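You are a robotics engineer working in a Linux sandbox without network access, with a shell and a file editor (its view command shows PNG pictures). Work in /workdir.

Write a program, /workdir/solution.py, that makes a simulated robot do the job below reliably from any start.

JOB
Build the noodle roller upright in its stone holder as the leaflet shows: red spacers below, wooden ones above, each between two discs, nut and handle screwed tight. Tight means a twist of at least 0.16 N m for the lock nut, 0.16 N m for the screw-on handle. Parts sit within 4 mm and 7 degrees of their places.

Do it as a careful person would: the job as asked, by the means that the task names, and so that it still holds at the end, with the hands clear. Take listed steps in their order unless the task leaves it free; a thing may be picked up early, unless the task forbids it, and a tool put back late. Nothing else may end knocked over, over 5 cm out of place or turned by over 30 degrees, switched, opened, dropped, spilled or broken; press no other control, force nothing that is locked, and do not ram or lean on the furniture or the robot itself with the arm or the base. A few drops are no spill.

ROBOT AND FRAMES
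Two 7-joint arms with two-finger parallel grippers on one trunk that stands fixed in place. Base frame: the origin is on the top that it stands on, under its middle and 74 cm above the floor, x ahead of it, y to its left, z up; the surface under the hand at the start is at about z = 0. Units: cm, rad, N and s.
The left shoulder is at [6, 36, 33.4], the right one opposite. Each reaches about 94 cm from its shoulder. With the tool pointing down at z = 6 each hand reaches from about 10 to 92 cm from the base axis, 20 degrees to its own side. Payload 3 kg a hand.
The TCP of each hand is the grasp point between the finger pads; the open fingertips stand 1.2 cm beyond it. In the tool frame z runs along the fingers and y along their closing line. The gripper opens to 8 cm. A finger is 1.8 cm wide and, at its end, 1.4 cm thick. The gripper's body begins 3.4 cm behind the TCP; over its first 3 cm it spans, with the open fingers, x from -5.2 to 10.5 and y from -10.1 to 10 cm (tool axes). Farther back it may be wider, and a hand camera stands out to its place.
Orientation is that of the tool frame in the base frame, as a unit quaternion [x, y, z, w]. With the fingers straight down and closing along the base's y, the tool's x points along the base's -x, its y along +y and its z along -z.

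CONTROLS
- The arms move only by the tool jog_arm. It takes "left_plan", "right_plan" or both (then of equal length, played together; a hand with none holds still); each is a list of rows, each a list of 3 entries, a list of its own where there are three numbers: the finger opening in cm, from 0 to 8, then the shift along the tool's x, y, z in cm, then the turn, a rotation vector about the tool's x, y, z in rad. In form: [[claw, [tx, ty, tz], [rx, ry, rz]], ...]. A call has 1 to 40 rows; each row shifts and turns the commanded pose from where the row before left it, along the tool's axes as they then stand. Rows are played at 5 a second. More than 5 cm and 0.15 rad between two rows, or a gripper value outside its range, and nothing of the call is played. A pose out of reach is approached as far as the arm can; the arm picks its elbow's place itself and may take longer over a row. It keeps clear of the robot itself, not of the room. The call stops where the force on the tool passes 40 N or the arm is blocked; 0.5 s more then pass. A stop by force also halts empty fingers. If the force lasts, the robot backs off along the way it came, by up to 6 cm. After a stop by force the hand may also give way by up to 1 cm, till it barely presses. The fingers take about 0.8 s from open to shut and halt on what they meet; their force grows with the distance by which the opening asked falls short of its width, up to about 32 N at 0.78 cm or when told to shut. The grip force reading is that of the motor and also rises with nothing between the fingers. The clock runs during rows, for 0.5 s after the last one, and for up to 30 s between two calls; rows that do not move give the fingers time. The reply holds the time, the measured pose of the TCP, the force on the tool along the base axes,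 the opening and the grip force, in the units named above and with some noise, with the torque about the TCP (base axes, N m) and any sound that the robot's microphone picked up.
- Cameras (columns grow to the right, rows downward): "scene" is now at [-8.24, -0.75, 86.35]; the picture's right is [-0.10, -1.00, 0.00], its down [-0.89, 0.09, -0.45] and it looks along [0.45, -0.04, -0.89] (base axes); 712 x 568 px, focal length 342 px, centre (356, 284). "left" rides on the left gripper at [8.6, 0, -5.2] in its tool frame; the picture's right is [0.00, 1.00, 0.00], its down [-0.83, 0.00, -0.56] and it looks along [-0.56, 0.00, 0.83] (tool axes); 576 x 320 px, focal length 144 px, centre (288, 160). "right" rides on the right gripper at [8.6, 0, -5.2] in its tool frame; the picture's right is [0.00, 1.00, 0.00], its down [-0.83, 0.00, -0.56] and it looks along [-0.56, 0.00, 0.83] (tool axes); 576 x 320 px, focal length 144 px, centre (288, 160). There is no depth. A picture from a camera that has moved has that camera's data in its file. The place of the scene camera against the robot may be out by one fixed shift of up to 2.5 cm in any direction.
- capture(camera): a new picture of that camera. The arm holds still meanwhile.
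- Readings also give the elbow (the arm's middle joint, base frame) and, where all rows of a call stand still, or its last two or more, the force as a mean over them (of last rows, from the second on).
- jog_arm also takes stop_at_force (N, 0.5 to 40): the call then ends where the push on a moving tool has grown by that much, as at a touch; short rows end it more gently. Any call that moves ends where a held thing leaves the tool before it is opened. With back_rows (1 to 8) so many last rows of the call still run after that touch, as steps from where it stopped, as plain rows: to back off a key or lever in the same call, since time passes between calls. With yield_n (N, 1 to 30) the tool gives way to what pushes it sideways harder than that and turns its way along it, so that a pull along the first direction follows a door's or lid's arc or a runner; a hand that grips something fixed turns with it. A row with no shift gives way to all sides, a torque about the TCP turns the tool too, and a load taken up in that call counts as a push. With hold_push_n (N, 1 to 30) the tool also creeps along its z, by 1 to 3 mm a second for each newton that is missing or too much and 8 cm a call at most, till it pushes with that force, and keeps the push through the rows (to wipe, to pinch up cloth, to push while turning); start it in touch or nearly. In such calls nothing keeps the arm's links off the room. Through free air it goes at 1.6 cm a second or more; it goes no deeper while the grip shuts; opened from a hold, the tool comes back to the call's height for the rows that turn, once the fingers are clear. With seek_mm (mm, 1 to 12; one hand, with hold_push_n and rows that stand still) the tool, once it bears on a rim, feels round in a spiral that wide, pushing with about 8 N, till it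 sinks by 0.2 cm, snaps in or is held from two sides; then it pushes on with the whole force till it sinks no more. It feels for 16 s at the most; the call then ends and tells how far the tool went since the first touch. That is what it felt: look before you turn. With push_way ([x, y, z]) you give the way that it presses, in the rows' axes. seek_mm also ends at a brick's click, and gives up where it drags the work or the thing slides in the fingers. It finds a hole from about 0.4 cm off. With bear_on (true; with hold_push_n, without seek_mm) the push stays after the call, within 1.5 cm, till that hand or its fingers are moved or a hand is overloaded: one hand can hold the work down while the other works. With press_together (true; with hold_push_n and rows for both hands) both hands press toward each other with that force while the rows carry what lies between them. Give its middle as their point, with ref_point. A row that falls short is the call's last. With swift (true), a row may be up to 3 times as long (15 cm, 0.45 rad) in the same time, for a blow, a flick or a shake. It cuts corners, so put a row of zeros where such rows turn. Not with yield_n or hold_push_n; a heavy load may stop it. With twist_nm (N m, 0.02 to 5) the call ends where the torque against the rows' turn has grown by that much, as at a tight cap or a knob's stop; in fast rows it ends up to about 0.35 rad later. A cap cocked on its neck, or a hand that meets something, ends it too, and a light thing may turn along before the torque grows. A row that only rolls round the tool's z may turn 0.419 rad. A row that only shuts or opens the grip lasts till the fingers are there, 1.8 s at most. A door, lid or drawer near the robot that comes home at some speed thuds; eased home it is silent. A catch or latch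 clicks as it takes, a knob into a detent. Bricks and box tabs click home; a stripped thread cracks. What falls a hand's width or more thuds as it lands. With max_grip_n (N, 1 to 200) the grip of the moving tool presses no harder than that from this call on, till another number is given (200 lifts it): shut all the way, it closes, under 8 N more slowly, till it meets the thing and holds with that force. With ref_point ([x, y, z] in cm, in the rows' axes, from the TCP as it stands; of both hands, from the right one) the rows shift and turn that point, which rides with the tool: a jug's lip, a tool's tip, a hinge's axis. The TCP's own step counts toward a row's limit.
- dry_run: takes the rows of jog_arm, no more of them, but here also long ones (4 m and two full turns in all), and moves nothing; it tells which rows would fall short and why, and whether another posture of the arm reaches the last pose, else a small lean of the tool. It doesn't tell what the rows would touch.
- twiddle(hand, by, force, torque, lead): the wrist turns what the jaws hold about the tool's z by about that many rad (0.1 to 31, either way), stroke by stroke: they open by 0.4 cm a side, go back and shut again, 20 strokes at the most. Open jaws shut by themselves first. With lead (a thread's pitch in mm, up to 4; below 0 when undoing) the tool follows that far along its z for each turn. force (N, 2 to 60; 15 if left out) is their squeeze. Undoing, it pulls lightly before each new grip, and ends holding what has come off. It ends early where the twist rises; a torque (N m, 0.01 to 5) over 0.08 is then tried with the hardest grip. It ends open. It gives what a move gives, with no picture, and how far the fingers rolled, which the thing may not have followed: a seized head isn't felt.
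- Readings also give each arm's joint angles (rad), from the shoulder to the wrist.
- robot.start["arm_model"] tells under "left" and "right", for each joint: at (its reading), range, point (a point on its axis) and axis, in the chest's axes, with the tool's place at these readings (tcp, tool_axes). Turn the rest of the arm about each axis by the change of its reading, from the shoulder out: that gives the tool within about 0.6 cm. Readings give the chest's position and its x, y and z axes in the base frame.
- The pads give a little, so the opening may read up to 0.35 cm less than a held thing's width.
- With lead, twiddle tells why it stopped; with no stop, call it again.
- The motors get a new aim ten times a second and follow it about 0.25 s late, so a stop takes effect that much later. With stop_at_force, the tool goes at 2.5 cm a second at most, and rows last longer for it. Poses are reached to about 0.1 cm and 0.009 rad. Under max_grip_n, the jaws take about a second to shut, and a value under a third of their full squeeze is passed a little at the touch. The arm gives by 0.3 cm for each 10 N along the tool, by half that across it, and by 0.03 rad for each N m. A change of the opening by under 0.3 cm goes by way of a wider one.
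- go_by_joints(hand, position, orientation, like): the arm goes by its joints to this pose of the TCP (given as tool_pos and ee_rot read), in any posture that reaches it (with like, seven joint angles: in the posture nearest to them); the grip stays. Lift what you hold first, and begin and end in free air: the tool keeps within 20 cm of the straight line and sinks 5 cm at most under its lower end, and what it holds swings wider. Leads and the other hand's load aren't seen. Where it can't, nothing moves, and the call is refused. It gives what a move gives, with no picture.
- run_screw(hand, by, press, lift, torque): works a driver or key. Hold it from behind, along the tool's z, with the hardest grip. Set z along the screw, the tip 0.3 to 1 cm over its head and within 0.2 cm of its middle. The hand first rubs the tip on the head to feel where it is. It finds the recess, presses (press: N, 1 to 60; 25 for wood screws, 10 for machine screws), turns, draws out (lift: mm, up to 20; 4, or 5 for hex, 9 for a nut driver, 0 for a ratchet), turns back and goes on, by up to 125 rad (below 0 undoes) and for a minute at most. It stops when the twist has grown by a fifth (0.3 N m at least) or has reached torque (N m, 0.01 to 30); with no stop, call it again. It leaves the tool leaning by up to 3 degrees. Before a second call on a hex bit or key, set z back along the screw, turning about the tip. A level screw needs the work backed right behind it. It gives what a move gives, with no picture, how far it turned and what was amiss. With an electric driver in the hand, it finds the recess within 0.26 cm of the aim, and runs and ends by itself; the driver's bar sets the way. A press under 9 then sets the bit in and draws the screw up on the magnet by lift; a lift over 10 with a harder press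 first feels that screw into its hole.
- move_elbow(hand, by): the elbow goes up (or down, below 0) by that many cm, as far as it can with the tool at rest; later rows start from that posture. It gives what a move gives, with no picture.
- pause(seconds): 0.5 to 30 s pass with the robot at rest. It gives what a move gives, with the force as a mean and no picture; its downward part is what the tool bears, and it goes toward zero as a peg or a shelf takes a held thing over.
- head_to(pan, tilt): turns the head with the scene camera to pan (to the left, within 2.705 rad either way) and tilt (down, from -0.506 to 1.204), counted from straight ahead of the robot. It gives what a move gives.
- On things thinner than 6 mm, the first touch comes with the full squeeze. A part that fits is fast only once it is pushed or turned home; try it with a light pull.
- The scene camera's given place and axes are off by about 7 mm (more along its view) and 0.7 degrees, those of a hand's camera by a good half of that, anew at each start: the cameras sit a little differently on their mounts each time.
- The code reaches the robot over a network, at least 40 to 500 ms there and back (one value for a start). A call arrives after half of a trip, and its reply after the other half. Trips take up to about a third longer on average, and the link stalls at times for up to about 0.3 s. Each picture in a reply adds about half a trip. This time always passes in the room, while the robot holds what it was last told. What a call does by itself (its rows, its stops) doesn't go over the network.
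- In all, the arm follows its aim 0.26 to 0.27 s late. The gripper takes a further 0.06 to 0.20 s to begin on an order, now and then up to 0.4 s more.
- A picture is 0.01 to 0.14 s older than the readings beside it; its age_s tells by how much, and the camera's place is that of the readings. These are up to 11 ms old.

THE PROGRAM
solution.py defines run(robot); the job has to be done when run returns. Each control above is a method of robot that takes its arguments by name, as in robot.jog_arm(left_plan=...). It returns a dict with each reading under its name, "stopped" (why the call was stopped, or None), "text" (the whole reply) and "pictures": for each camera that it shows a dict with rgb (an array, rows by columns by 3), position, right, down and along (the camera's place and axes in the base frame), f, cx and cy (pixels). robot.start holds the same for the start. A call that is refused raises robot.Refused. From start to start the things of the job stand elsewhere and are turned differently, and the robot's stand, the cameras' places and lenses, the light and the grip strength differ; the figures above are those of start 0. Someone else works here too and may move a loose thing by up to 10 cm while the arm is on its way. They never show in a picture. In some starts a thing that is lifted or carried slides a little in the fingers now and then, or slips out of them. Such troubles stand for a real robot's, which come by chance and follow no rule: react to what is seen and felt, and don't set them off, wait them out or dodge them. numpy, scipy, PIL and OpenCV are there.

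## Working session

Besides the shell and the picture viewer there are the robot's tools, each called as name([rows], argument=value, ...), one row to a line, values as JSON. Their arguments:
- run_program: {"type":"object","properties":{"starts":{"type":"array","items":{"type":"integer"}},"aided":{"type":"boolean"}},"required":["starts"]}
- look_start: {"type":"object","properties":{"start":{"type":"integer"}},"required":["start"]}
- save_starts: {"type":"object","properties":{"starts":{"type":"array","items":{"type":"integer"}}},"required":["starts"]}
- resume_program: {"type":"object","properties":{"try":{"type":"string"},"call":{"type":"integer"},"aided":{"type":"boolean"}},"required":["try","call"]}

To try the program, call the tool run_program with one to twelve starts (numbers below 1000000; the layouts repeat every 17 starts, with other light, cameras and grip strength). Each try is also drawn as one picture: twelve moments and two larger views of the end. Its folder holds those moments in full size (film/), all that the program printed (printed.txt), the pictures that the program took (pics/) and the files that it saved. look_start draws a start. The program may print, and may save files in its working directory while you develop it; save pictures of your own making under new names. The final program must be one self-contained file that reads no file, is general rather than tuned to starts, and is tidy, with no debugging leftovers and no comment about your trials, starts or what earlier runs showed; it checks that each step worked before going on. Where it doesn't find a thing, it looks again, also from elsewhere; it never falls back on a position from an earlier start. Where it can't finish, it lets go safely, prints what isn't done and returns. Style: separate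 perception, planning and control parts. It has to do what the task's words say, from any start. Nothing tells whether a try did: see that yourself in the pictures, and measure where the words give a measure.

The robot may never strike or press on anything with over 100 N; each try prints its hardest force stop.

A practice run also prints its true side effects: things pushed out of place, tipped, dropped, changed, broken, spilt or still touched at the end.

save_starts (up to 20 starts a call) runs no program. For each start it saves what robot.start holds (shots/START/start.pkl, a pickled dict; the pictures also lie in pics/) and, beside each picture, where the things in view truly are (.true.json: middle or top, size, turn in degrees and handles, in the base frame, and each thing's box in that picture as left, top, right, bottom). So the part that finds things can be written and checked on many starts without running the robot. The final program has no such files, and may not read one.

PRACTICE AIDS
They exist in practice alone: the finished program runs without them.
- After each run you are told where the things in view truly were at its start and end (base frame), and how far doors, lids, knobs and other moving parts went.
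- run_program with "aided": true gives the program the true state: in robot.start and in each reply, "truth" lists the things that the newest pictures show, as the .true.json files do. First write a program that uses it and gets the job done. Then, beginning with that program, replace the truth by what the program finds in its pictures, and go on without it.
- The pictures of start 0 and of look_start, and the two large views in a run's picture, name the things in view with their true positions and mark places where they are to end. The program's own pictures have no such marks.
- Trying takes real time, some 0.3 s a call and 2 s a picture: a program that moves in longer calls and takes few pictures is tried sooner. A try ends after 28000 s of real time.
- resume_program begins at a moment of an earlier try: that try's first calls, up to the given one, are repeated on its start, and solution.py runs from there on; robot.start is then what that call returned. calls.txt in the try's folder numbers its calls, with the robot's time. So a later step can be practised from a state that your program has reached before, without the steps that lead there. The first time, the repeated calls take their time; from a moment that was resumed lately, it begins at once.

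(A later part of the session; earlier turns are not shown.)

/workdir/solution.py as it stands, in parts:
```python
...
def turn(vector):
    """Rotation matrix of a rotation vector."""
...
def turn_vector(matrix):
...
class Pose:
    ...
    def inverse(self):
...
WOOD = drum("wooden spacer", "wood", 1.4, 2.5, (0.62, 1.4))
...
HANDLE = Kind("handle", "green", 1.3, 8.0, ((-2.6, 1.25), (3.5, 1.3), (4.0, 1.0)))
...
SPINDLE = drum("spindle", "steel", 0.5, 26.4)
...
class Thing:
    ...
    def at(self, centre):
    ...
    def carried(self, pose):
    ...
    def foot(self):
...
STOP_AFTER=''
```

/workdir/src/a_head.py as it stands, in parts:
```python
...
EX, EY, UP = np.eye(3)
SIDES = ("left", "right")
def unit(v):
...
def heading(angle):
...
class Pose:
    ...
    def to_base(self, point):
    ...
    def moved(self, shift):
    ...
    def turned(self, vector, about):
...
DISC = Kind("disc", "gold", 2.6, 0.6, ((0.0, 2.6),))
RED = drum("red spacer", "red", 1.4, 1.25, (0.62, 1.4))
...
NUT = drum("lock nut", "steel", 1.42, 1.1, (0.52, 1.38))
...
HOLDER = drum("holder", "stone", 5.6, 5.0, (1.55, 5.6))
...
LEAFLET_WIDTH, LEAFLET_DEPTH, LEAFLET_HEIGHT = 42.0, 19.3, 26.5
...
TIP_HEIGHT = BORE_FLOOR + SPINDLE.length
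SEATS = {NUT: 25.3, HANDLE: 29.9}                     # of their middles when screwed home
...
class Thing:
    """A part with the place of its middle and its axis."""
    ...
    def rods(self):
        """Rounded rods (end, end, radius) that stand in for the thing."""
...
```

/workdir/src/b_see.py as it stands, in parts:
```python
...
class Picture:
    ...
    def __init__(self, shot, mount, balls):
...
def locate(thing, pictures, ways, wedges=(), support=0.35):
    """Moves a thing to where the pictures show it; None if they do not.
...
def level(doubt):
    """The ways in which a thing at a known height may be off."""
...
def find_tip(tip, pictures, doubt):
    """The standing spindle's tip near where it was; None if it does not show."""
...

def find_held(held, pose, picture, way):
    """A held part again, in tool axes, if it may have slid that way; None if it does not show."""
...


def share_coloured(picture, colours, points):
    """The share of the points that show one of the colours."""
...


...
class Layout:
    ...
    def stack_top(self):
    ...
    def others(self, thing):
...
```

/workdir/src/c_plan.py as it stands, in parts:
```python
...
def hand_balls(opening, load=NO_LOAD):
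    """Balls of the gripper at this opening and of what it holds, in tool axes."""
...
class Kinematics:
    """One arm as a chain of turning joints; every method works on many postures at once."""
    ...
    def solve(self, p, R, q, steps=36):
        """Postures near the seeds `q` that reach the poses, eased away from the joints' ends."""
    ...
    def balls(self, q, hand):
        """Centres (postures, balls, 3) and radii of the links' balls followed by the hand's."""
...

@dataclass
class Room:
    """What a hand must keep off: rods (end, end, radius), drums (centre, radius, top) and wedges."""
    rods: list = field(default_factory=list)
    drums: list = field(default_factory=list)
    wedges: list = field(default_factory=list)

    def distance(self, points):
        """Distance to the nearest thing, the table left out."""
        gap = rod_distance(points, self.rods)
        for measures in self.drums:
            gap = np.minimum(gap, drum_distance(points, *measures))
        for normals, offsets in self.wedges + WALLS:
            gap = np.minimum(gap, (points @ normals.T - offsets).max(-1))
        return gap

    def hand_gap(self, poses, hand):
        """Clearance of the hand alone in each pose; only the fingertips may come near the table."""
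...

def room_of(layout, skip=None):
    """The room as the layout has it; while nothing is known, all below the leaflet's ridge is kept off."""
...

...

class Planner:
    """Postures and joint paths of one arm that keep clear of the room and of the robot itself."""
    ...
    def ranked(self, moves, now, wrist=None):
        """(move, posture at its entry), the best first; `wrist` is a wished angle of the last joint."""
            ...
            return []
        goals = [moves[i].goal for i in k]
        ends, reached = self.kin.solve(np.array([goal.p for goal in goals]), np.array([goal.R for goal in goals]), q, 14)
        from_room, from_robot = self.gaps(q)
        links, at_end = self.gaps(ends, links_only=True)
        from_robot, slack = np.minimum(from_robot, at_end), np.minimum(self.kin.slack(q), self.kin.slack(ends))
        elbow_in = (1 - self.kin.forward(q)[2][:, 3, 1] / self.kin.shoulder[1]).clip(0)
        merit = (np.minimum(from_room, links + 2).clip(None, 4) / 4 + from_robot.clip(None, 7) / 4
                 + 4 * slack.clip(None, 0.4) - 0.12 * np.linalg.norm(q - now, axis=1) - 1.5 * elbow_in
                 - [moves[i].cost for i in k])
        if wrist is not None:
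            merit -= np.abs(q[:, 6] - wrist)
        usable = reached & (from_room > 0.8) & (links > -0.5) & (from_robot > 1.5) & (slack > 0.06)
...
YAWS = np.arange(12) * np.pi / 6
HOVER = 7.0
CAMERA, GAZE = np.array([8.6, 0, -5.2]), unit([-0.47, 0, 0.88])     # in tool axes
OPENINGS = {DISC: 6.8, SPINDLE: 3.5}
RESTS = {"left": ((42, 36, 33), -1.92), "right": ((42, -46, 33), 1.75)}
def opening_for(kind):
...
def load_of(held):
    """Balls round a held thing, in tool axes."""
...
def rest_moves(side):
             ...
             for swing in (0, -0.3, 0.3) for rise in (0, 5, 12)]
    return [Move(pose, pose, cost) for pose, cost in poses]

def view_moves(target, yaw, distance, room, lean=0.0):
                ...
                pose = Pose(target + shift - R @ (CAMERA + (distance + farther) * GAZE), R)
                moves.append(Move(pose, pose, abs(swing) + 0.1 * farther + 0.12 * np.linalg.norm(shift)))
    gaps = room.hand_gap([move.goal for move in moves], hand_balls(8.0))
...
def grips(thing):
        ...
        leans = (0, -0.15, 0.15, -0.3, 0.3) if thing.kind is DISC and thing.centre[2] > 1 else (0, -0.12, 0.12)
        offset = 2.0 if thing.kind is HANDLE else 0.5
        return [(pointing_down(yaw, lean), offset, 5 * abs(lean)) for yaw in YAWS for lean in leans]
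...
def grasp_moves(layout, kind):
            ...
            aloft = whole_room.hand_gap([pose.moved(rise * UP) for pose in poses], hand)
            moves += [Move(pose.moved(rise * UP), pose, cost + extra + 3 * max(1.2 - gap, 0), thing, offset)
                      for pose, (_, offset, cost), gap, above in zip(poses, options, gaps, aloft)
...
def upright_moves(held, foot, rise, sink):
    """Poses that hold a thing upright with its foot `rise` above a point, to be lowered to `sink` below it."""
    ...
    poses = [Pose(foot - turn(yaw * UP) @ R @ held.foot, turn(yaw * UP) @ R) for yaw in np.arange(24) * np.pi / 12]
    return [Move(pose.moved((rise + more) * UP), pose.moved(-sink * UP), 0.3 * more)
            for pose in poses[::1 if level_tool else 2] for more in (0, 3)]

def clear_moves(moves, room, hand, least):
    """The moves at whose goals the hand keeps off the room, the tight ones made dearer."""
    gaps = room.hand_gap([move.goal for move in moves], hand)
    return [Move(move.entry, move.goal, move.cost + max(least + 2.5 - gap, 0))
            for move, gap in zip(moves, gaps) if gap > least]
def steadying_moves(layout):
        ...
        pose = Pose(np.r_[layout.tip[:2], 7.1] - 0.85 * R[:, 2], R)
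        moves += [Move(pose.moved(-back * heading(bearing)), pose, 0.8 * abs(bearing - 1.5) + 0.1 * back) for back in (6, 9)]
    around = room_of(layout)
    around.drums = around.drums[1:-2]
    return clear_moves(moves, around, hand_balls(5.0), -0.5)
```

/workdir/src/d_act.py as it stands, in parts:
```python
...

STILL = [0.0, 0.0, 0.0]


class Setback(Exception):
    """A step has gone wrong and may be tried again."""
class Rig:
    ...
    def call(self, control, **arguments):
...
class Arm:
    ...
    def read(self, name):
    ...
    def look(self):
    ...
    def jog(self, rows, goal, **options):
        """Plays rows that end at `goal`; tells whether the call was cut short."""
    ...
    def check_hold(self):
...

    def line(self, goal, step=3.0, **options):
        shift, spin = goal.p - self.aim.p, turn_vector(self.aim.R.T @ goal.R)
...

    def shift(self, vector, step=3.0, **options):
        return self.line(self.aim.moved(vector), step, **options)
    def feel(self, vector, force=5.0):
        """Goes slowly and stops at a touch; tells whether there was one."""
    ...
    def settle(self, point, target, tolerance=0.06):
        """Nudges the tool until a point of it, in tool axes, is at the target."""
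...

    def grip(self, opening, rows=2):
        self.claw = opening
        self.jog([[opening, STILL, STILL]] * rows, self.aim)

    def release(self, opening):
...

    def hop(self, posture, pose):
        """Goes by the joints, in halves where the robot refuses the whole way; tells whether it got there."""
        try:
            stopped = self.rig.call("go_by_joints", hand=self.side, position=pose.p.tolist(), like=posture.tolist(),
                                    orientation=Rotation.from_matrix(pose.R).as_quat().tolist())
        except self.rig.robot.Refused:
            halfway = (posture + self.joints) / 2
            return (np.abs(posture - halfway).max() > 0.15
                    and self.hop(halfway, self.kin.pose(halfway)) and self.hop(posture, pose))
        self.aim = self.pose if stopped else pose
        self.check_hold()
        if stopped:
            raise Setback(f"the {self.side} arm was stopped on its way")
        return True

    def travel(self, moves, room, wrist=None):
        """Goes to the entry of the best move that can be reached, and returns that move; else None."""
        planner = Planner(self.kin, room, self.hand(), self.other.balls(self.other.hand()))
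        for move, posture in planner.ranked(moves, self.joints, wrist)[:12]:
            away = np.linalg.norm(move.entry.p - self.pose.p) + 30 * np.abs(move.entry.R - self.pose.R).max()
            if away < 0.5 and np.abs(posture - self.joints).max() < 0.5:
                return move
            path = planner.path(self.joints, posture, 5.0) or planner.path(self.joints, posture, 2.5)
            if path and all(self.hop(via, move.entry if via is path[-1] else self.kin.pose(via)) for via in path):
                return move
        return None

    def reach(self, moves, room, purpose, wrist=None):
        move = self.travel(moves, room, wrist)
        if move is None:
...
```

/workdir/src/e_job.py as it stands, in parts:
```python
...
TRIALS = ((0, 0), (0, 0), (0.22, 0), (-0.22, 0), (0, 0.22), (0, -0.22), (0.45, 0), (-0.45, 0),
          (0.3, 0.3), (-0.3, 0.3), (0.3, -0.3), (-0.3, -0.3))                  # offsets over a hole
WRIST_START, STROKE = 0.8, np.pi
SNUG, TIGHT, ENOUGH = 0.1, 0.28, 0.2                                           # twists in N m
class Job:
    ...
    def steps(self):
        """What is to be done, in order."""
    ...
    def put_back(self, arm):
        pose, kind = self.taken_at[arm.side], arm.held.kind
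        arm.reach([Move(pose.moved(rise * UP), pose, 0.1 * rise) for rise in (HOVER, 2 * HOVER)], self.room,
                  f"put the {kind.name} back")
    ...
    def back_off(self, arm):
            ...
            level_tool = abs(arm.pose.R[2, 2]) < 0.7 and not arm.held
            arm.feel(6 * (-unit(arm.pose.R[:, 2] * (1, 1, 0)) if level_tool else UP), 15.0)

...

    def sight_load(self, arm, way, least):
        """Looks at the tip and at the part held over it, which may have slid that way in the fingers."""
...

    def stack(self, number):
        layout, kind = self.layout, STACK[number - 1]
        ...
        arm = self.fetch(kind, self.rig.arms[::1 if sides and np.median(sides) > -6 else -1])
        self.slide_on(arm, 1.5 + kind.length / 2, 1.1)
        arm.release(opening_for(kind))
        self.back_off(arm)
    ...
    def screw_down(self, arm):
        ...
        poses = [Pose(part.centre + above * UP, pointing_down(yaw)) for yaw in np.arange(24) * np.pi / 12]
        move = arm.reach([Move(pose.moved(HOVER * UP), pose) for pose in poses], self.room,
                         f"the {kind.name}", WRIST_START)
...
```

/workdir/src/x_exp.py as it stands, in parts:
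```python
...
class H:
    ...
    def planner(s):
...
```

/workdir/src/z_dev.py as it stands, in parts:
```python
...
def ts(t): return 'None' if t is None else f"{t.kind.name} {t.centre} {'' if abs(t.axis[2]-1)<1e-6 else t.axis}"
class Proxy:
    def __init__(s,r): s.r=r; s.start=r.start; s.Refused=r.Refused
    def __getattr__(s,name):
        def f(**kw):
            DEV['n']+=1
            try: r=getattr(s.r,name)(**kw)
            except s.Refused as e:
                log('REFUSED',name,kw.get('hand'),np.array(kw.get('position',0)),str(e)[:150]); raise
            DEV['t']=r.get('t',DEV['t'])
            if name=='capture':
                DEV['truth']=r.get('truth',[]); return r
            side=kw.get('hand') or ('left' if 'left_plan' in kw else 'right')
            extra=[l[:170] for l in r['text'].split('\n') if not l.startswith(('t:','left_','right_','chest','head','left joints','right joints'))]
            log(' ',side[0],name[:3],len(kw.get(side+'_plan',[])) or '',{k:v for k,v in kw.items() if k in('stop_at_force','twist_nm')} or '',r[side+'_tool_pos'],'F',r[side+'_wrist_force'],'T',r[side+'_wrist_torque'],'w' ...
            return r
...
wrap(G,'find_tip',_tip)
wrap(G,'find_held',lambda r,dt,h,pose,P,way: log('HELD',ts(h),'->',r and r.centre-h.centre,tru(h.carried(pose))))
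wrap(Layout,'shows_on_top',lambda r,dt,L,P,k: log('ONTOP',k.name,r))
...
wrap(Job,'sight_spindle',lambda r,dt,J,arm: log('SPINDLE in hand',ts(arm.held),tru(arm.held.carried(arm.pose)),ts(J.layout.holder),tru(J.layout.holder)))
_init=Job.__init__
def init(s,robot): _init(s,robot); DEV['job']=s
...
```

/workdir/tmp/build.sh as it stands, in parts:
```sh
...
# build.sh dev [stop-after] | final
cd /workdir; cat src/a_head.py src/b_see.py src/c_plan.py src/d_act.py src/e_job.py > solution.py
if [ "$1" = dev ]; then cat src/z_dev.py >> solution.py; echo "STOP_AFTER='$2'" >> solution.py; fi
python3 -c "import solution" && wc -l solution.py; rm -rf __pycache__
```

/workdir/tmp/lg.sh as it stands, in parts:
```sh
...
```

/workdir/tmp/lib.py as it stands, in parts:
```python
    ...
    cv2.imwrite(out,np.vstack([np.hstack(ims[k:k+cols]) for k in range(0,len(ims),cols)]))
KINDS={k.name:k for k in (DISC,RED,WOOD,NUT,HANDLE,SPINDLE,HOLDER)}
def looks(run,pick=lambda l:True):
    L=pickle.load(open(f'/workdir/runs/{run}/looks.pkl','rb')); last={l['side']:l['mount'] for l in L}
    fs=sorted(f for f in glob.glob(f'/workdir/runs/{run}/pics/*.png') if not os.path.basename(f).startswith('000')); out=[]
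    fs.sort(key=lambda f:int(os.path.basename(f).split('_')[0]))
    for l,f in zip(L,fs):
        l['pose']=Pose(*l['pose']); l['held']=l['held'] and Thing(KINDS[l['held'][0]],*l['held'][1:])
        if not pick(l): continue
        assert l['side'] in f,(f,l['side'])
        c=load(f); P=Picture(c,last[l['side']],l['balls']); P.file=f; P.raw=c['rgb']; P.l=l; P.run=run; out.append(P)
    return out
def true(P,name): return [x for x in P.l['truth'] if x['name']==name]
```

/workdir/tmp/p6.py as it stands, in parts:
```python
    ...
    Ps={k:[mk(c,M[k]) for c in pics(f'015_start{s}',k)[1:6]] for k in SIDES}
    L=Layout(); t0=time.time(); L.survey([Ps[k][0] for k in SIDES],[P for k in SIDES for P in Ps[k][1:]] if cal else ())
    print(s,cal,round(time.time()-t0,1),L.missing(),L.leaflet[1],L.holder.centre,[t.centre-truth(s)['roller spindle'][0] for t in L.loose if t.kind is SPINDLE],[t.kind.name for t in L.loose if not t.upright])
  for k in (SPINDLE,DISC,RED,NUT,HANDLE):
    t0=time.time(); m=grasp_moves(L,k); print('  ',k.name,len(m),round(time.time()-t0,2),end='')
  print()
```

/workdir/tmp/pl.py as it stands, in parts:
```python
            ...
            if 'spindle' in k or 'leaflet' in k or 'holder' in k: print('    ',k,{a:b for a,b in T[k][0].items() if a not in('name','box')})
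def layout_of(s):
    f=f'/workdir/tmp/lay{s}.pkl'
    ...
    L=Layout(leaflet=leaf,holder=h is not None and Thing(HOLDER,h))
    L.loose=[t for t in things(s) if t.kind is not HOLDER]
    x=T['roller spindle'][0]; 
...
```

```bash
cd /workdir; python3 - <<'EOF'
p='src/c_plan.py'; s=open(p).read()
old=s[s.index("@dataclass\nclass Move:"):s.index("class Planner:")]
s=s.replace(old,'''@dataclass
class Move:
    """A pose to travel to, the poses that are then reached by jogging, and what speaks against them."""
    entry: Pose
    way: list = field(default_factory=list)
    cost: float = 0.0
    thing: Thing = None       # for a grasp, what it takes
    offset: float = 0.0       # and how far along it

    @property
    def goal(self):
        return self.way[-1] if self.way else self.entry


''')
old=s[s.index("        goals = [moves[i].goal for i in k]"):s.index("        elbow_in = ")]
s=s.replace(old,'''        from_room, from_robot = self.gaps(q)
        ends, reached, links, slack = q, np.ones(len(q), bool), from_room, self.kin.slack(q)
        for stage in range(len(moves[0].way)):
            goals, before = [moves[i].way[stage] for i in k], ends
            ends, there = self.kin.solve(np.array([goal.p for goal in goals]), np.array([goal.R for goal in goals]), ends, 12)
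            reached &= there & (np.abs(ends - before).max(1) < 0.8)
            links, from_robot = np.minimum((links, from_robot), self.gaps(ends, links_only=True))
            slack = np.minimum(slack, self.kin.slack(ends))
''')
s=s.replace("return [Move(pose, pose, cost) for pose, cost in poses]","return [Move(pose, cost=cost) for pose, cost in poses]")
s=s.replace("moves.append(Move(pose, pose, abs(swing)","moves.append(Move(pose, cost=abs(swing)")
s=s.replace("moves += [Move(pose.moved(rise * UP), pose, cost + extra","moves += [Move(pose.moved(rise * UP), [pose], cost + extra")
s=s.replace("pose.moved(-sink * UP), 0.3 * more)","[pose.moved(-sink * UP)], 0.3 * more)")
s=s.replace("Move(move.entry, move.goal, move.cost + max(least","Move(move.entry, move.way, move.cost + max(least")
s=s.replace("Move(pose.moved(-back * heading(bearing)), pose, 0.8","Move(pose.moved(-back * heading(bearing)), [pose], 0.8")
s=s.replace('''def clear_moves(''','''def swing_poses(pose, centre, stages):
    """Poses that swing a hand round the part it holds on the spindle until it lies nearly level."""
    angle = np.pi / 2 - DIP - np.arctan2(pose.R[2, 0], -pose.R[2, 2])
    return [pose.turned(share * angle * pose.R[:, 1], centre) for share in np.linspace(0, 1, stages + 1)[1:]]


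def lowering_moves(layout, held, moves):
    """Adds to the moves that put a part over the tip the swing, the way down to its seat and the way out."""
    longer = []
    for move in moves:
        centre = move.goal.to_base(held.centre)
        swing = swing_poses(move.goal, centre, 5)
        drop = centre[2] - layout.stack_top() - held.kind.length / 2 - LET_GO
        down = [swing[-1].moved(-share * drop * UP) for share in (0.33, 0.67, 1.0)]
        out = down[-1].moved(-WAY_OUT * unit(down[-1].R[:, 2] * (1, 1, 0)) + 0.5 * WAY_OUT * UP)
        longer.append(Move(move.entry, move.way + swing + down + [out], move.cost))
    around, hand = room_of(layout, roller=False), hand_balls(opening_for(held.kind))
    gaps = [around.hand_gap(move.way[-5:], hand).min() for move in longer]
    return [Move(move.entry, move.way, move.cost + max(3 - gap, 0)) for move, gap in zip(longer, gaps) if gap > 0.3]


def clear_moves(''')
s=s.replace("HOVER = 7.0\n","HOVER = 7.0\nDIP, LET_GO, WAY_OUT = 0.21, 0.6, 5.5     # of a hand that sets a part down on the stack\n")
old=s[s.index("def room_of("):s.index("@dataclass\nclass Move:")]
s=s.replace(old,'''def room_of(layout, skip=None, roller=True):
    """The room as the layout has it, if wished without one loose thing or without the roller in its holder.
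    While nothing is known, all below the leaflet's ridge is kept off."""
    if layout.holder is None:
        return Room(wedges=[(np.array([UP, -EX]), np.array([LEAFLET_HEIGHT + 1, -35.0]))])
    room = Room(drums=[(layout.holder.centre, HOLDER.radius, HOLDER.length)] * roller, wedges=[layout.leaflet])
    for thing in layout.others(skip):
        if thing.upright:
            room.drums.append((thing.centre, thing.kind.radius, thing.centre[2] + thing.kind.length / 2))
        else:
            room.rods += thing.rods()
    if roller and layout.tip is not None:
        room.drums += [(layout.tip, DISC.radius, min(layout.stack_top(), SEATS[NUT])),
                       (layout.tip, NUT.radius, max(layout.stack_top(), TIP_HEIGHT))]
    return room


''')
s=s.replace('''    around = room_of(layout)
    around.drums = around.drums[1:-2]
    return clear_moves(moves, around, hand_balls(5.0), -0.5)''','''    return clear_moves(moves, room_of(layout, roller=False), hand_balls(5.0), -0.5)''')
s=s.replace('''    return [Move(pose.moved((rise + more) * UP), [pose.moved(-sink * UP)], 0.3 * more)
            for pose in poses[::1 if level_tool else 2] for more in (0, 3)]''','''    return [Move(pose.moved((rise + more) * UP), [pose.moved(-sink * UP)], 0.3 * more) for pose in poses for more in (0, 3)]''')
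open(p,'w').write(s)
p='src/e_job.py'; s=open(p).read()
s=s.replace("Move(pose.moved(rise * UP), pose, 0.1 * rise)","Move(pose.moved(rise * UP), [pose], 0.1 * rise)").replace("Move(pose.moved(HOVER * UP), pose) for","Move(pose.moved(HOVER * UP), [pose]) for")
open(p,'w').write(s)
EOF
cd tmp; sed -i 's/^def layout_of(s):/HOLD={1:(36.5,-3.5),3:(36.5,-13.5),4:(36.5,-8.5),9:(36.5,-3.5),10:(36.5,-8.5),11:(36.5,-13.5),16:(36.5,-3.5)}\nQR={"left":np.array([-0.05,-0.59,0.04,2.64,0.03,1.09,-1.94]),"right":np.array([0.88,-1.01,-0.96,2.54,-0.78,1.41,-1.36])}\ndef layout_of(s):/; s/^    L.loose=\[t for t in things/    if s in HOLD: L.holder=Thing(HOLDER,np.r_[HOLD[s],2.5])\n    L.loose=[t for t in things/' pl.py
cat > p12.py <<'EOF'
from pl import *
for s in range(17):
    L=layout_of(s); L.loose=L.loose[:-1]; L.tip=np.r_[L.holder.centre[:2],27.4]
    st=start(s); K={d:Kinematics(st,d) for d in SIDES}; out=f'{s} y{L.tip[1]:.0f} '
    for (d,o),kind,m in ((SIDES[::-1],DISC,[]),(SIDES,RED,[DISC])):
        L.mounted=m; held=Thing(kind,np.array([0,0,.5]),-UP); t=time.time()
        moves=lowering_moves(L,held,upright_moves(held,L.tip,3.2,1.8))
        c,r=K[o].balls(QR[o][None],hand_balls(8.))
        P=Planner(K[d],room_of(L),hand_balls(5,load_of(held)),(c[0],r)); R=P.ranked(moves,QR[d])
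        b=[int(round(np.degrees(np.arctan2(m.goal.R[1,2],m.goal.R[0,2])))) for m,q in R]
        out+=f'| {d} {len(moves)} {list(dict.fromkeys(b))[:7]} {R[0][1].round(1) if R else None} {time.time()-t:.1f}s'
    print(out)
EOF
python3 p12.py
```

```text
0 y-8 | right 48 [-45, -60, -75, -90, -105, 120, -30] [ 1.5 -0.5 -0.7  2.5 -0.4  1.1 -1.3] 0.8s| left 48 [15, 0, -30, 75, 60, 30, -15] [ 0.4 -0.   0.6  2.1  0.   1.  -1.9] 0.6s
1 y-4 | right 40 [-45, -60, -75, -90, -105, -30, 120] [ 1.5 -0.3 -0.6  2.4 -0.2  1.  -1.4] 0.7s| left 46 [30, 90, 75, 15, 60, 45] [ 0.9 -0.1  0.1  2.3  0.   1.  -1.7] 0.7s
2 y-19 | right 48 [-60, -75, -90, -105, -45, -120, 120] [ 1.3 -0.8 -0.8  2.7 -0.6  1.2 -1.1] 0.8s| left 48 [-15, 0, -30, -120] [ 0.1  0.5  1.2  1.7 -0.5  1.2 -2. ] 0.6s
3 y-14 | right 38 [-60, -75, -45, -90, -105, 105] [ 1.5 -0.7 -0.8  2.6 -0.5  1.1 -1. ] 0.6s| left 40 [0, -15, 15, -30, -120, -105] [-0.3  0.9  1.6  1.9 -0.9  1.4 -1.5] 0.5s
4 y-8 | right 48 [-45, -60, -75, -90, -105, -120, -30] [ 1.5 -0.5 -0.7  2.5 -0.4  1.1 -1.3] 0.6s| left 48 [15, 0, -30, -120, 75, -15, 60] [ 0.4 -0.   0.6  2.1  0.   1.  -1.9] 0.6s
5 y-8 | right 30 [-45, -60, -75, -90, -105, -30] [ 1.5 -0.5 -0.7  2.5 -0.4  1.1 -1.3] 0.5s| left 30 [15, 0, -30, 75, -15, 60, 30] [-0.5  0.7  1.7  2.1 -0.7  1.3 -1.4] 0.4s
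6 y-8 | right 48 [-45, -60, -75, -90, -105, -120, -135] [ 1.5 -0.5 -0.8  2.5 -0.4  1.1 -1.3] 0.7s| left 48 [15, 0, -135, -30, -120, 75, -15] [ 0.4 -0.   0.6  2.1  0.   1.  -1.9] 0.6s
7 y-18 | right 32 [-60, -75, -90, -45, 105, 90, 120] [ 1.3 -0.8 -0.7  2.7 -0.6  1.2 -1.1] 0.5s| left 32 [-15, 0, -30, -45, -105] [ 0.5  0.3  0.6  1.8 -0.2  1.1 -2.2] 0.4s
8 y-9 | right 48 [-45, -60, -75, -90, -105, -120, -30] [ 1.5 -0.5 -0.8  2.5 -0.4  1.1 -1.3] 0.6s| left 48 [15, 0, -30, -120, 75, -15, 60] [ 0.4  0.   0.6  2.1 -0.   1.  -1.9] 0.6s
9 y-4 | right 30 [-45, -90, -30, -75, -60, 15, -15] [ 1.3 -0.3 -0.5  2.4 -0.2  1.  -1.4] 0.4s| left 30 [30, 90, 75, 15, 60, -30] [ 0.9 -0.1  0.1  2.3  0.   1.  -1.7] 0.4s
10 y-8 | right 32 [-45, -60, -75, -90, -30, 105, -105] [ 1.5 -0.5 -0.7  2.5 -0.4  1.1 -1.3] 0.5s| left 32 [15, 0, -30, 75, -15, 30, 60] [-0.5  0.7  1.7  2.1 -0.7  1.3 -1.4] 0.4s
11 y-14 | right 32 [-45, -60, -75, -90, 105, -105, -30] [ 1.5 -0.7 -0.8  2.6 -0.5  1.1 -1.3] 0.5s| left 32 [0, 15, -30, -15, -105] [ 0.2  0.2  0.8  2.  -0.1  1.1 -2. ] 0.4s
12 y-8 | right 48 [-45, -60, -75, -90, -105, -120, 120] [ 1.5 -0.5 -0.8  2.5 -0.4  1.1 -1.3] 0.6s| left 48 [15, 0, -30, -120, 75, -15, 60] [ 0.4 -0.   0.6  2.1  0.   1.  -1.9] 0.6s
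13 y-18 | right 48 [-75, -60, -105, -90, -135, -120, -45] [ 1.4 -0.8 -0.8  2.7 -0.6  1.2 -0.8] 0.7s| left 48 [0, -15, -135, -30, -120] [-0.1  0.8  1.5  1.8 -0.8  1.3 -1.6] 0.6s
14 y-8 | right 46 [-45, -60, -75, -90, -105, -120, -30] [ 1.5 -0.5 -0.7  2.5 -0.4  1.1 -1.3] 0.6s| left 48 [15, 0, -30, -120, 75, -15, 60] [ 0.4 -0.   0.6  2.1  0.   1.  -1.9] 0.5s
15 y-9 | right 30 [-45, -60, -75, -90, -105, -30] [ 1.5 -0.5 -0.8  2.5 -0.4  1.1 -1.3] 0.4s| left 32 [15, 0, -30, 75, -15, 60, 30] [-0.4  1.1  1.8  2.  -1.1  1.6 -1.2] 0.4s
16 y-4 | right 48 [-45, -60, -75, -90, -105, -120, -30] [ 1.3 -0.3 -0.5  2.4 -0.2  1.  -1.4] 0.6s| left 48 [30, 90, 75, 15, 60, -30, -120] [ 0.8 -0.1  0.1  2.3  0.   1.  -1.7] 0.6s
```

```bash
cd /workdir; python3 - <<'EOF'
p='src/d_act.py'; s=open(p).read()
old=s[s.index("    def line(self"):s.index("    def shift(self")]
s=s.replace(old,'''    def rows_through(self, poses, step, rate):
        """Rows from the aim through the poses, none longer than `step` or turning more than `rate`."""
        rows = []
        for start, goal in zip([self.aim, *poses], poses):
            shift, spin = goal.p - start.p, turn_vector(start.R.T @ goal.R)
            count = int(max(1, np.ceil(np.linalg.norm(shift) / step), np.ceil(np.linalg.norm(spin) / rate)))
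            rows += [[self.claw, (shift @ start.R @ turn(spin * k / count) / count).tolist(), (spin / count).tolist()]
                     for k in range(count)]
        return rows

    def follow(self, poses, step=3.0, rate=0.14, **options):
        """Jogs through the poses; tells whether it was stopped."""
        rows = self.rows_through(poses, step, rate) + [[self.claw, STILL, STILL]]
        return any(self.jog(rows[k:k + MOST_ROWS], poses[-1], **options) for k in range(0, len(rows), MOST_ROWS))

    def can_follow(self, poses):
        reply = self.rig.robot.dry_run(**{f"{self.side}_plan": self.rows_through(poses, 50.0, 1.0)})
        return True

    def line(self, goal, step=3.0, **options):
        return self.follow([goal], step, **options)

''')
s=s.replace("STILL = [0.0, 0.0, 0.0]\n","STILL, MOST_ROWS = [0.0, 0.0, 0.0], 40\nLIGHT_GRIP, FULL_GRIP = 8.0, 200.0\n")
s=s.replace('''    def grip(self, opening, rows=2):
        self.claw = opening
        self.jog([[opening, STILL, STILL]] * rows, self.aim)
''','''    def grip(self, opening, rows=2, force=FULL_GRIP):
        self.claw = opening
        self.jog([[opening, STILL, STILL]] * rows, self.aim, max_grip_n=force)
''')
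old=s[s.index("    def hop(self"):s.index("    def travel(self")]
s=s.replace(old,'''    def hop(self, posture, pose):
        """Goes along a planned joint line; tells whether it got there. Close to things, where
        go_by_joints refuses, it goes in halves and jogs along the short pieces."""
        try:
            stopped = self.rig.call("go_by_joints", hand=self.side, position=pose.p.tolist(), like=posture.tolist(),
                                    orientation=Rotation.from_matrix(pose.R).as_quat().tolist())
        except self.rig.robot.Refused:
            line = np.linspace(self.joints, posture, 5)
            if np.abs(posture - line[0]).max() > 0.8:
                return self.hop(line[2], self.kin.pose(line[2])) and self.hop(posture, pose)
            return not self.follow([self.kin.pose(q) for q in line[1:-1]] + [pose])
        self.aim = self.pose if stopped else pose
        self.check_hold()
        if stopped:
            raise Setback(f"the {self.side} arm was stopped on its way")
        return True

''')
old=s[s.index("            away = np.linalg.norm(move.entry.p"):s.index("    def reach(")]
s=s.replace(old,'''            away = np.linalg.norm(move.entry.p - self.pose.p) + 30 * np.abs(move.entry.R - self.pose.R).max()
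            if away > 0.5 or np.abs(posture - self.joints).max() > 0.5:
                path = planner.path(self.joints, posture, 5.0) or planner.path(self.joints, posture, 2.5)
                if not path or not all(self.hop(q, move.entry if q is path[-1] else self.kin.pose(q)) for q in path):
                    continue
            if not move.way or self.can_follow(move.way):
                return move
        return None

''')
open(p,'w').write(s)

p='src/e_job.py'; s=open(p).read()
old=s[s.index("    def sight_load("):s.index("    def stack(")]
s=s.replace(old,'''    def sight_load(self, arm, in_hand):
        """Looks at the tip and, if wished, at how the part that hangs over it sits in the fingers."""
        layout = self.layout
        arm.settle(arm.held.foot, layout.tip + 3.0 * UP, 0.5)
        picture, pose = arm.look(), arm.pose
        tip = find_tip(layout.tip, [picture], 0.25)
        if tip is None:
            raise Setback("the spindle's tip is not where it was")
        layout.tip = tip if np.linalg.norm(tip - layout.tip) > 0.2 else (tip + layout.tip) / 2
        arm.held = in_hand and find_held(arm.held, pose, picture) or arm.held

    def slide_on(self, arm, depth, enough, lower=False):
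        """Brings the held part `depth` over the tip; it is on once it has sunk by `enough`.
        A part that comes down on the tip tells by that how deep it hangs in the fingers."""
        layout, kind = self.layout, arm.held.kind
        moves = upright_moves(arm.held, layout.tip, 3.2, depth)
        move = arm.reach(lowering_moves(layout, arm.held, moves) if lower else moves, self.room, "the spindle's tip")
        sideways = move.entry.R[:, 1]
        for number, offset in enumerate(TRIALS):
            if number < 2:
                self.sight_load(arm, in_hand=number == 1)
            arm.settle(arm.held.foot, layout.tip + offset[0] * np.cross(UP, sideways) + offset[1] * sideways + 0.9 * UP)
            arm.feel(-(0.9 + depth) * UP, 4.0)
            sunk = layout.tip[2] - arm.held.carried(arm.pose).foot[2]
            if sunk > enough:
                return
            if sunk < -0.15:
                arm.held = arm.held.at(arm.held.centre + sunk * arm.held.axis)
            arm.shift(0.9 * UP)
        raise Setback(f"the {kind.name} does not go over the tip")

    def lower(self, arm):
        """Takes a part down the spindle to its seat. The tip would meet a hand that points down, so the
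        hand first swings round the part, which the spindle keeps level between lightly closed fingers."""
        held = arm.held.carried(arm.pose)
        arm.grip(0.0, 2, LIGHT_GRIP)
        arm.follow(swing_poses(arm.aim, held.centre, 10), rate=0.08, stop_at_force=15.0)
        arm.held = held.carried(arm.pose.inverse())
        arm.look()
        arm.shift((self.layout.stack_top() + LET_GO - held.foot[2]) * UP, 0.5, stop_at_force=12.0)
        arm.look()

''')
s=s.replace('''        self.slide_on(arm, 1.5 + kind.length / 2, 1.1)
        arm.release''','''        depth = 1.5 + kind.length / 2
        deep = TIP_HEIGHT - depth - layout.stack_top() > SHORT_SLIDE
        self.slide_on(arm, depth, 1.1, deep)
        if deep:
            self.lower(arm)
        arm.release''')
s=s.replace("WRIST_START, STROKE","SHORT_SLIDE = 3.5           # a part may slide this far to its seat by itself\nWRIST_START, STROKE")
s=s.replace("arm.feel(6 * (-unit(arm.pose.R[:, 2] * (1, 1, 0)) if level_tool else UP), 15.0)","arm.feel(WAY_OUT * (-unit(arm.pose.R[:, 2] * (1, 1, 0)) if level_tool else UP), 15.0)")
open(p,'w').write(s)

p='src/b_see.py'; s=open(p).read()
old=s[s.index("def find_held("):s.index("def share_coloured")]
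s=s.replace(old,'''def find_held(held, pose, picture):
    """A held part again, in tool axes; None if it does not show."""
    across = np.cross(pose.R[:, 1], pose.R @ held.axis)
    found = locate(held.carried(pose), [picture], [0.4 * across, 0.05 * pose.R[:, 1]])
    return found and found.carried(pose.inverse())


''')
open(p,'w').write(s)

p='src/c_plan.py'; s=open(p).read()
s=s.replace("offset = 2.0 if thing.kind is HANDLE else 0.5","offset = {HANDLE: 2.0, DISC: 0.5}.get(thing.kind, 0.0)")
open(p,'w').write(s)

p='src/z_dev.py'; s=open(p).read()
s=s.replace("lambda r,dt,h,pose,P,way: log('HELD'","lambda r,dt,h,pose,P: log('HELD'")
s=s.replace("""            try: r=getattr(s.r,name)(**kw)
            except s.Refused as e:
""","""            t0=time.time()
            try: r=getattr(s.r,name)(**kw)
            except s.Refused as e:
                REAL['refused']=REAL.get('refused',np.zeros(2))+(1,time.time()-t0)
""")
s=s.replace("""            DEV['t']=r.get('t',DEV['t'])
""","""            DEV['t']=r.get('t',DEV['t']); REAL[name]=REAL.get(name,np.zeros(2))+(1,time.time()-t0)
            if name=='dry_run':
                log('DRY',list(r),r['text'][:400].replace('\\n',' | ')); return r
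""")
s=s.replace("'q7',r[side+'_joint angles'][6],extra or '')","'q',np.array(r[side+'_joint angles']),'g',r[side+'_grasp_force'],extra or '')")
s=s.replace("('t:','left_'","('t:','stops so','left_'")
s=s.replace("class Proxy:\n    def __init__(s,r): s.r=r; s.start=r.start;","REAL={}\nclass Proxy:\n    def __init__(s,r): s.r=r; s.start={**(pickle.load(open(RESUME,'rb'))['start'] if RESUME else {}),**r.start};")
old=s[s.index("_init=Job.__init__"):]
s=s.replace(old,'''KINDS={k.name:k for k in (DISC,RED,WOOD,NUT,HANDLE,SPINDLE,HOLDER)}
def plain(t): return t and (t.kind.name,t.centre,t.axis)
def unplain(t): return t and Thing(KINDS[t[0]],np.array(t[1]),np.array(t[2]))
def save(s,name):
    L=s.layout
    pickle.dump(dict(step=name,start={k:v for k,v in s.rig.robot.start.items() if k in('arm_model','chest position','chest axes')},leaflet=L.leaflet,holder=plain(L.holder),loose=[plain(t) for t in L.loose],tip=L.tip,mounted=[k.name for k in L.mounted],
        mounts=[a.mount for a in s.rig.arms],claws=[a.claw for a in s.rig.arms],steadying=bool(s.steadying)),open(f"state{DEV['n']}.pkl",'wb'))
_init=Job.__init__
def init(s,robot):
    _init(s,robot); DEV['job']=s; DEV['skip']=None
    if RESUME:
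        S=pickle.load(open(RESUME,'rb')); L=s.layout; DEV['skip']=S['step']; DEV['n']=int(RESUME.split('state')[1][:-4])
        L.leaflet,L.holder,L.loose,L.tip,L.mounted=S['leaflet'],unplain(S['holder']),[unplain(t) for t in S['loose']],S['tip'],[KINDS[k] for k in S['mounted']]
        for a,m,c in zip(s.rig.arms,S['mounts'],S['claws']): a.mount[:]=m; a.claw=c
        s.steadying=S['steadying']
Job.__init__=init
_attempt=Job.attempt
def attempt(s,name,step):
    if DEV['skip'] not in(None,name): return True
    DEV['skip']=None; save(s,name)
    log('STEP',name); r=_attempt(s,name,step); pickle.dump(DEV['looks'],open('looks.pkl','wb'))
    if STOP_AFTER and STOP_AFTER in name: save(s,[n for n,_ in s.steps()][[n for n,_ in s.steps()].index(name)+1]); raise KeyboardInterrupt
    return r
Job.attempt=attempt
_run=run
def run(robot):
    t=time.time()
    try: _run(Proxy(robot))
    except KeyboardInterrupt: pass
    except Exception: print(traceback.format_exc()[-900:]); pickle.dump(DEV['looks'],open('looks.pkl','wb'))
    log('REAL',round(time.time()-t),'cpu',round(time.process_time()),REAL)
''')
open(p,'w').write(s)
EOF
sed -i "s|echo \"STOP_AFTER='\$2'\" >> solution.py|echo \"STOP_AFTER='\$2'; RESUME='\${3:+/workdir/runs/\$3}'\" >> solution.py|" tmp/build.sh; cat tmp/build.sh
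sed -i "s/t=re.sub(r' q7 \\\\S+','',t)/t=re.sub(r' q \\\\[[^\\\\]]*\\\\] g \\\\S+','',t)/; s/^    t=re.sub(r\"\\\\{'stop_at/    t=re.sub(r\"\\\\{'stop_at/" tmp/cl.py; grep "'q'" tmp/cl.py
python3 - <<'EOF'
import pickle,numpy as np
R='/workdir/runs/018_start0/'
L=pickle.load(open(R+'layout.pkl','rb')); K=pickle.load(open(R+'looks.pkl','rb')); st=pickle.load(open('/workdir/shots/0/start.pkl','rb'))
m={l['side']:l['mount'] for l in K}; tip=[l['tip'] for l in K if l['n']>85][0]
pickle.dump(dict(step='part 1 of the stack (disc)',start={k:st[k] for k in('arm_model','chest position','chest axes')},leaflet=L['leaflet'],holder=('holder',L['holder'],[0,0,1.]),loose=[t for t in L['loose'] if t[0]!='spindle'],tip=tip,mounted=[],mounts=[m['left'],m['right']],claws=[4.,8.],steadying=False),open(R+'state85.pkl','wb'))
EOF
sed -n 84,86p runs/018_start0/calls.txt; tmp/build.sh dev "part 2 of" 018_start0/state85.pkl
```

```text
#!/bin/bash
# build.sh dev [stop-after] | final
cd /workdir; cat src/a_head.py src/b_see.py src/c_plan.py src/d_act.py src/e_job.py > solution.py
if [ "$1" = dev ]; then cat src/z_dev.py >> solution.py; echo "STOP_AFTER='$2'; RESUME='${3:+/workdir/runs/$3}'" >> solution.py; fi
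python3 -c "import solution" && wc -l solution.py; rm -rf __pycache__
    if 'q' not in keep: t=re.sub(r' q \[[^\]]*\] g \S+','',t)
84 203.2 s jog_arm
85 207.4 s jog_arm
86 208.7 s jog_arm
1724 solution.py
```

```bash
cd /workdir; grep -n -B2 -A2 " 190\.[0-9] s" runs/018_start0/calls.txt; python3 tmp/cl.py 018_start0 84 86; grep -c REFUSED <(tmp/lg.sh 018_start0 0 85)
```

```text
75-75 186.6 s go_by_joints
76-76 186.9 s capture
77:77 190.6 s go_by_joints
78-78 191.0 s capture
79-79 192.4 s jog_arm
85 l go_  [41.94 36.05 33.02] F [0.1 -1.2 0.1] w 4.02 q7 -1.1
85 TRAVEL left 0.1s of 9 cost 0.0 q [-1.84 1.28 2.15 2.55 -0.94 1.62 -1.1 ]
85 TIP [36.54 -8.46 27.4 ] moved [-0.04 -0.02 0. ] ([36.5 -8.5 14.2] 0 -88.0)
85 STEP part 1 of the stack (disc)
8
```

resume_program(try="018_start0", call=77, aided=true)

```text
start 0: the program ran to its end; ended at 392 s after 106 calls; force stops 0; side effects: none; picture: runs/019_start0/film.png
truly, at the start (base frame, cm): roller spindle middle [20.4, 18.0, 1.0], turned 147.0 degrees; fluted disc middle [27.0, -20.9, 2.2], turned -100.0 degrees; short spacer middle [32.3, 6.1, 0.6], turned 79.0 degrees; fluted disc middle [25.7, -29.0, 2.2], turned -100.0 degrees; short spacer middle [32.7, 18.7, 0.6], turned -86.0 degrees; fluted disc middle [24.3, -37.1, 2.2], turned -100.0 degrees; short spacer middle [42.6, 7.5, 0.6], turned -32.0 degrees; fluted disc middle [22.9, -45.2, 2.2], turned -100.0 degrees; long spacer middle [32.7, 12.5, 1.3], turned 170.0 degrees; fluted disc middle [34.2, -26.3, 2.2], turned -100.0 degrees; long spacer middle [26.7, 0.9, 1.3], turned -89.0 degrees; fluted disc middle [32.8, -34.4, 2.2], turned -100.0 degrees; long spacer middle [47.7, 20.0, 1.3], turned -71.0 degrees; fluted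 disc middle [31.5, -42.5, 2.2], turned -100.0 degrees; lock nut middle [38.0, 26.3, 0.6], turned -79.0 degrees; screw-on handle middle [43.8, 26.9, 4.0], turned -82.0 degrees
truly, at the end (base frame, cm): roller spindle middle [36.5, -8.5, 14.2], turned -94.0 degrees; fluted disc middle [27.0, -20.9, 2.2], turned -100.0 degrees; short spacer middle [32.3, 6.1, 0.6], turned 79.0 degrees; fluted disc middle [25.7, -29.0, 2.2], turned -100.0 degrees; short spacer middle [32.7, 18.7, 0.6], turned -86.0 degrees; fluted disc middle [24.3, -37.1, 2.2], turned -100.0 degrees; short spacer middle [36.6, -8.5, 10.2], turned -168.0 degrees; fluted disc middle [22.9, -45.2, 2.2], turned -100.0 degrees; long spacer middle [32.7, 12.5, 1.3], turned 170.0 degrees; fluted disc middle [36.6, -8.4, 9.3], turned -82.0 degrees; long spacer middle [26.7, 0.9, 1.3], turned -89.0 degrees; fluted disc middle [32.8, -34.4, 2.2], turned -100.0 degrees; long spacer middle [47.7, 20.0, 1.3], turned -71.0 degrees; fluted disc middle [31.5, -42.5, 2.2], turned -100.0 degrees; lock nut middle [38.0, 26.3, 0.6], turned -79.0 degrees; screw-on handle middle [43.8, 26.9, 4.0], turned -82.0 degrees
[101 205.8] Setback in part 1 of the stack (disc): the disc is not in the fingers
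```

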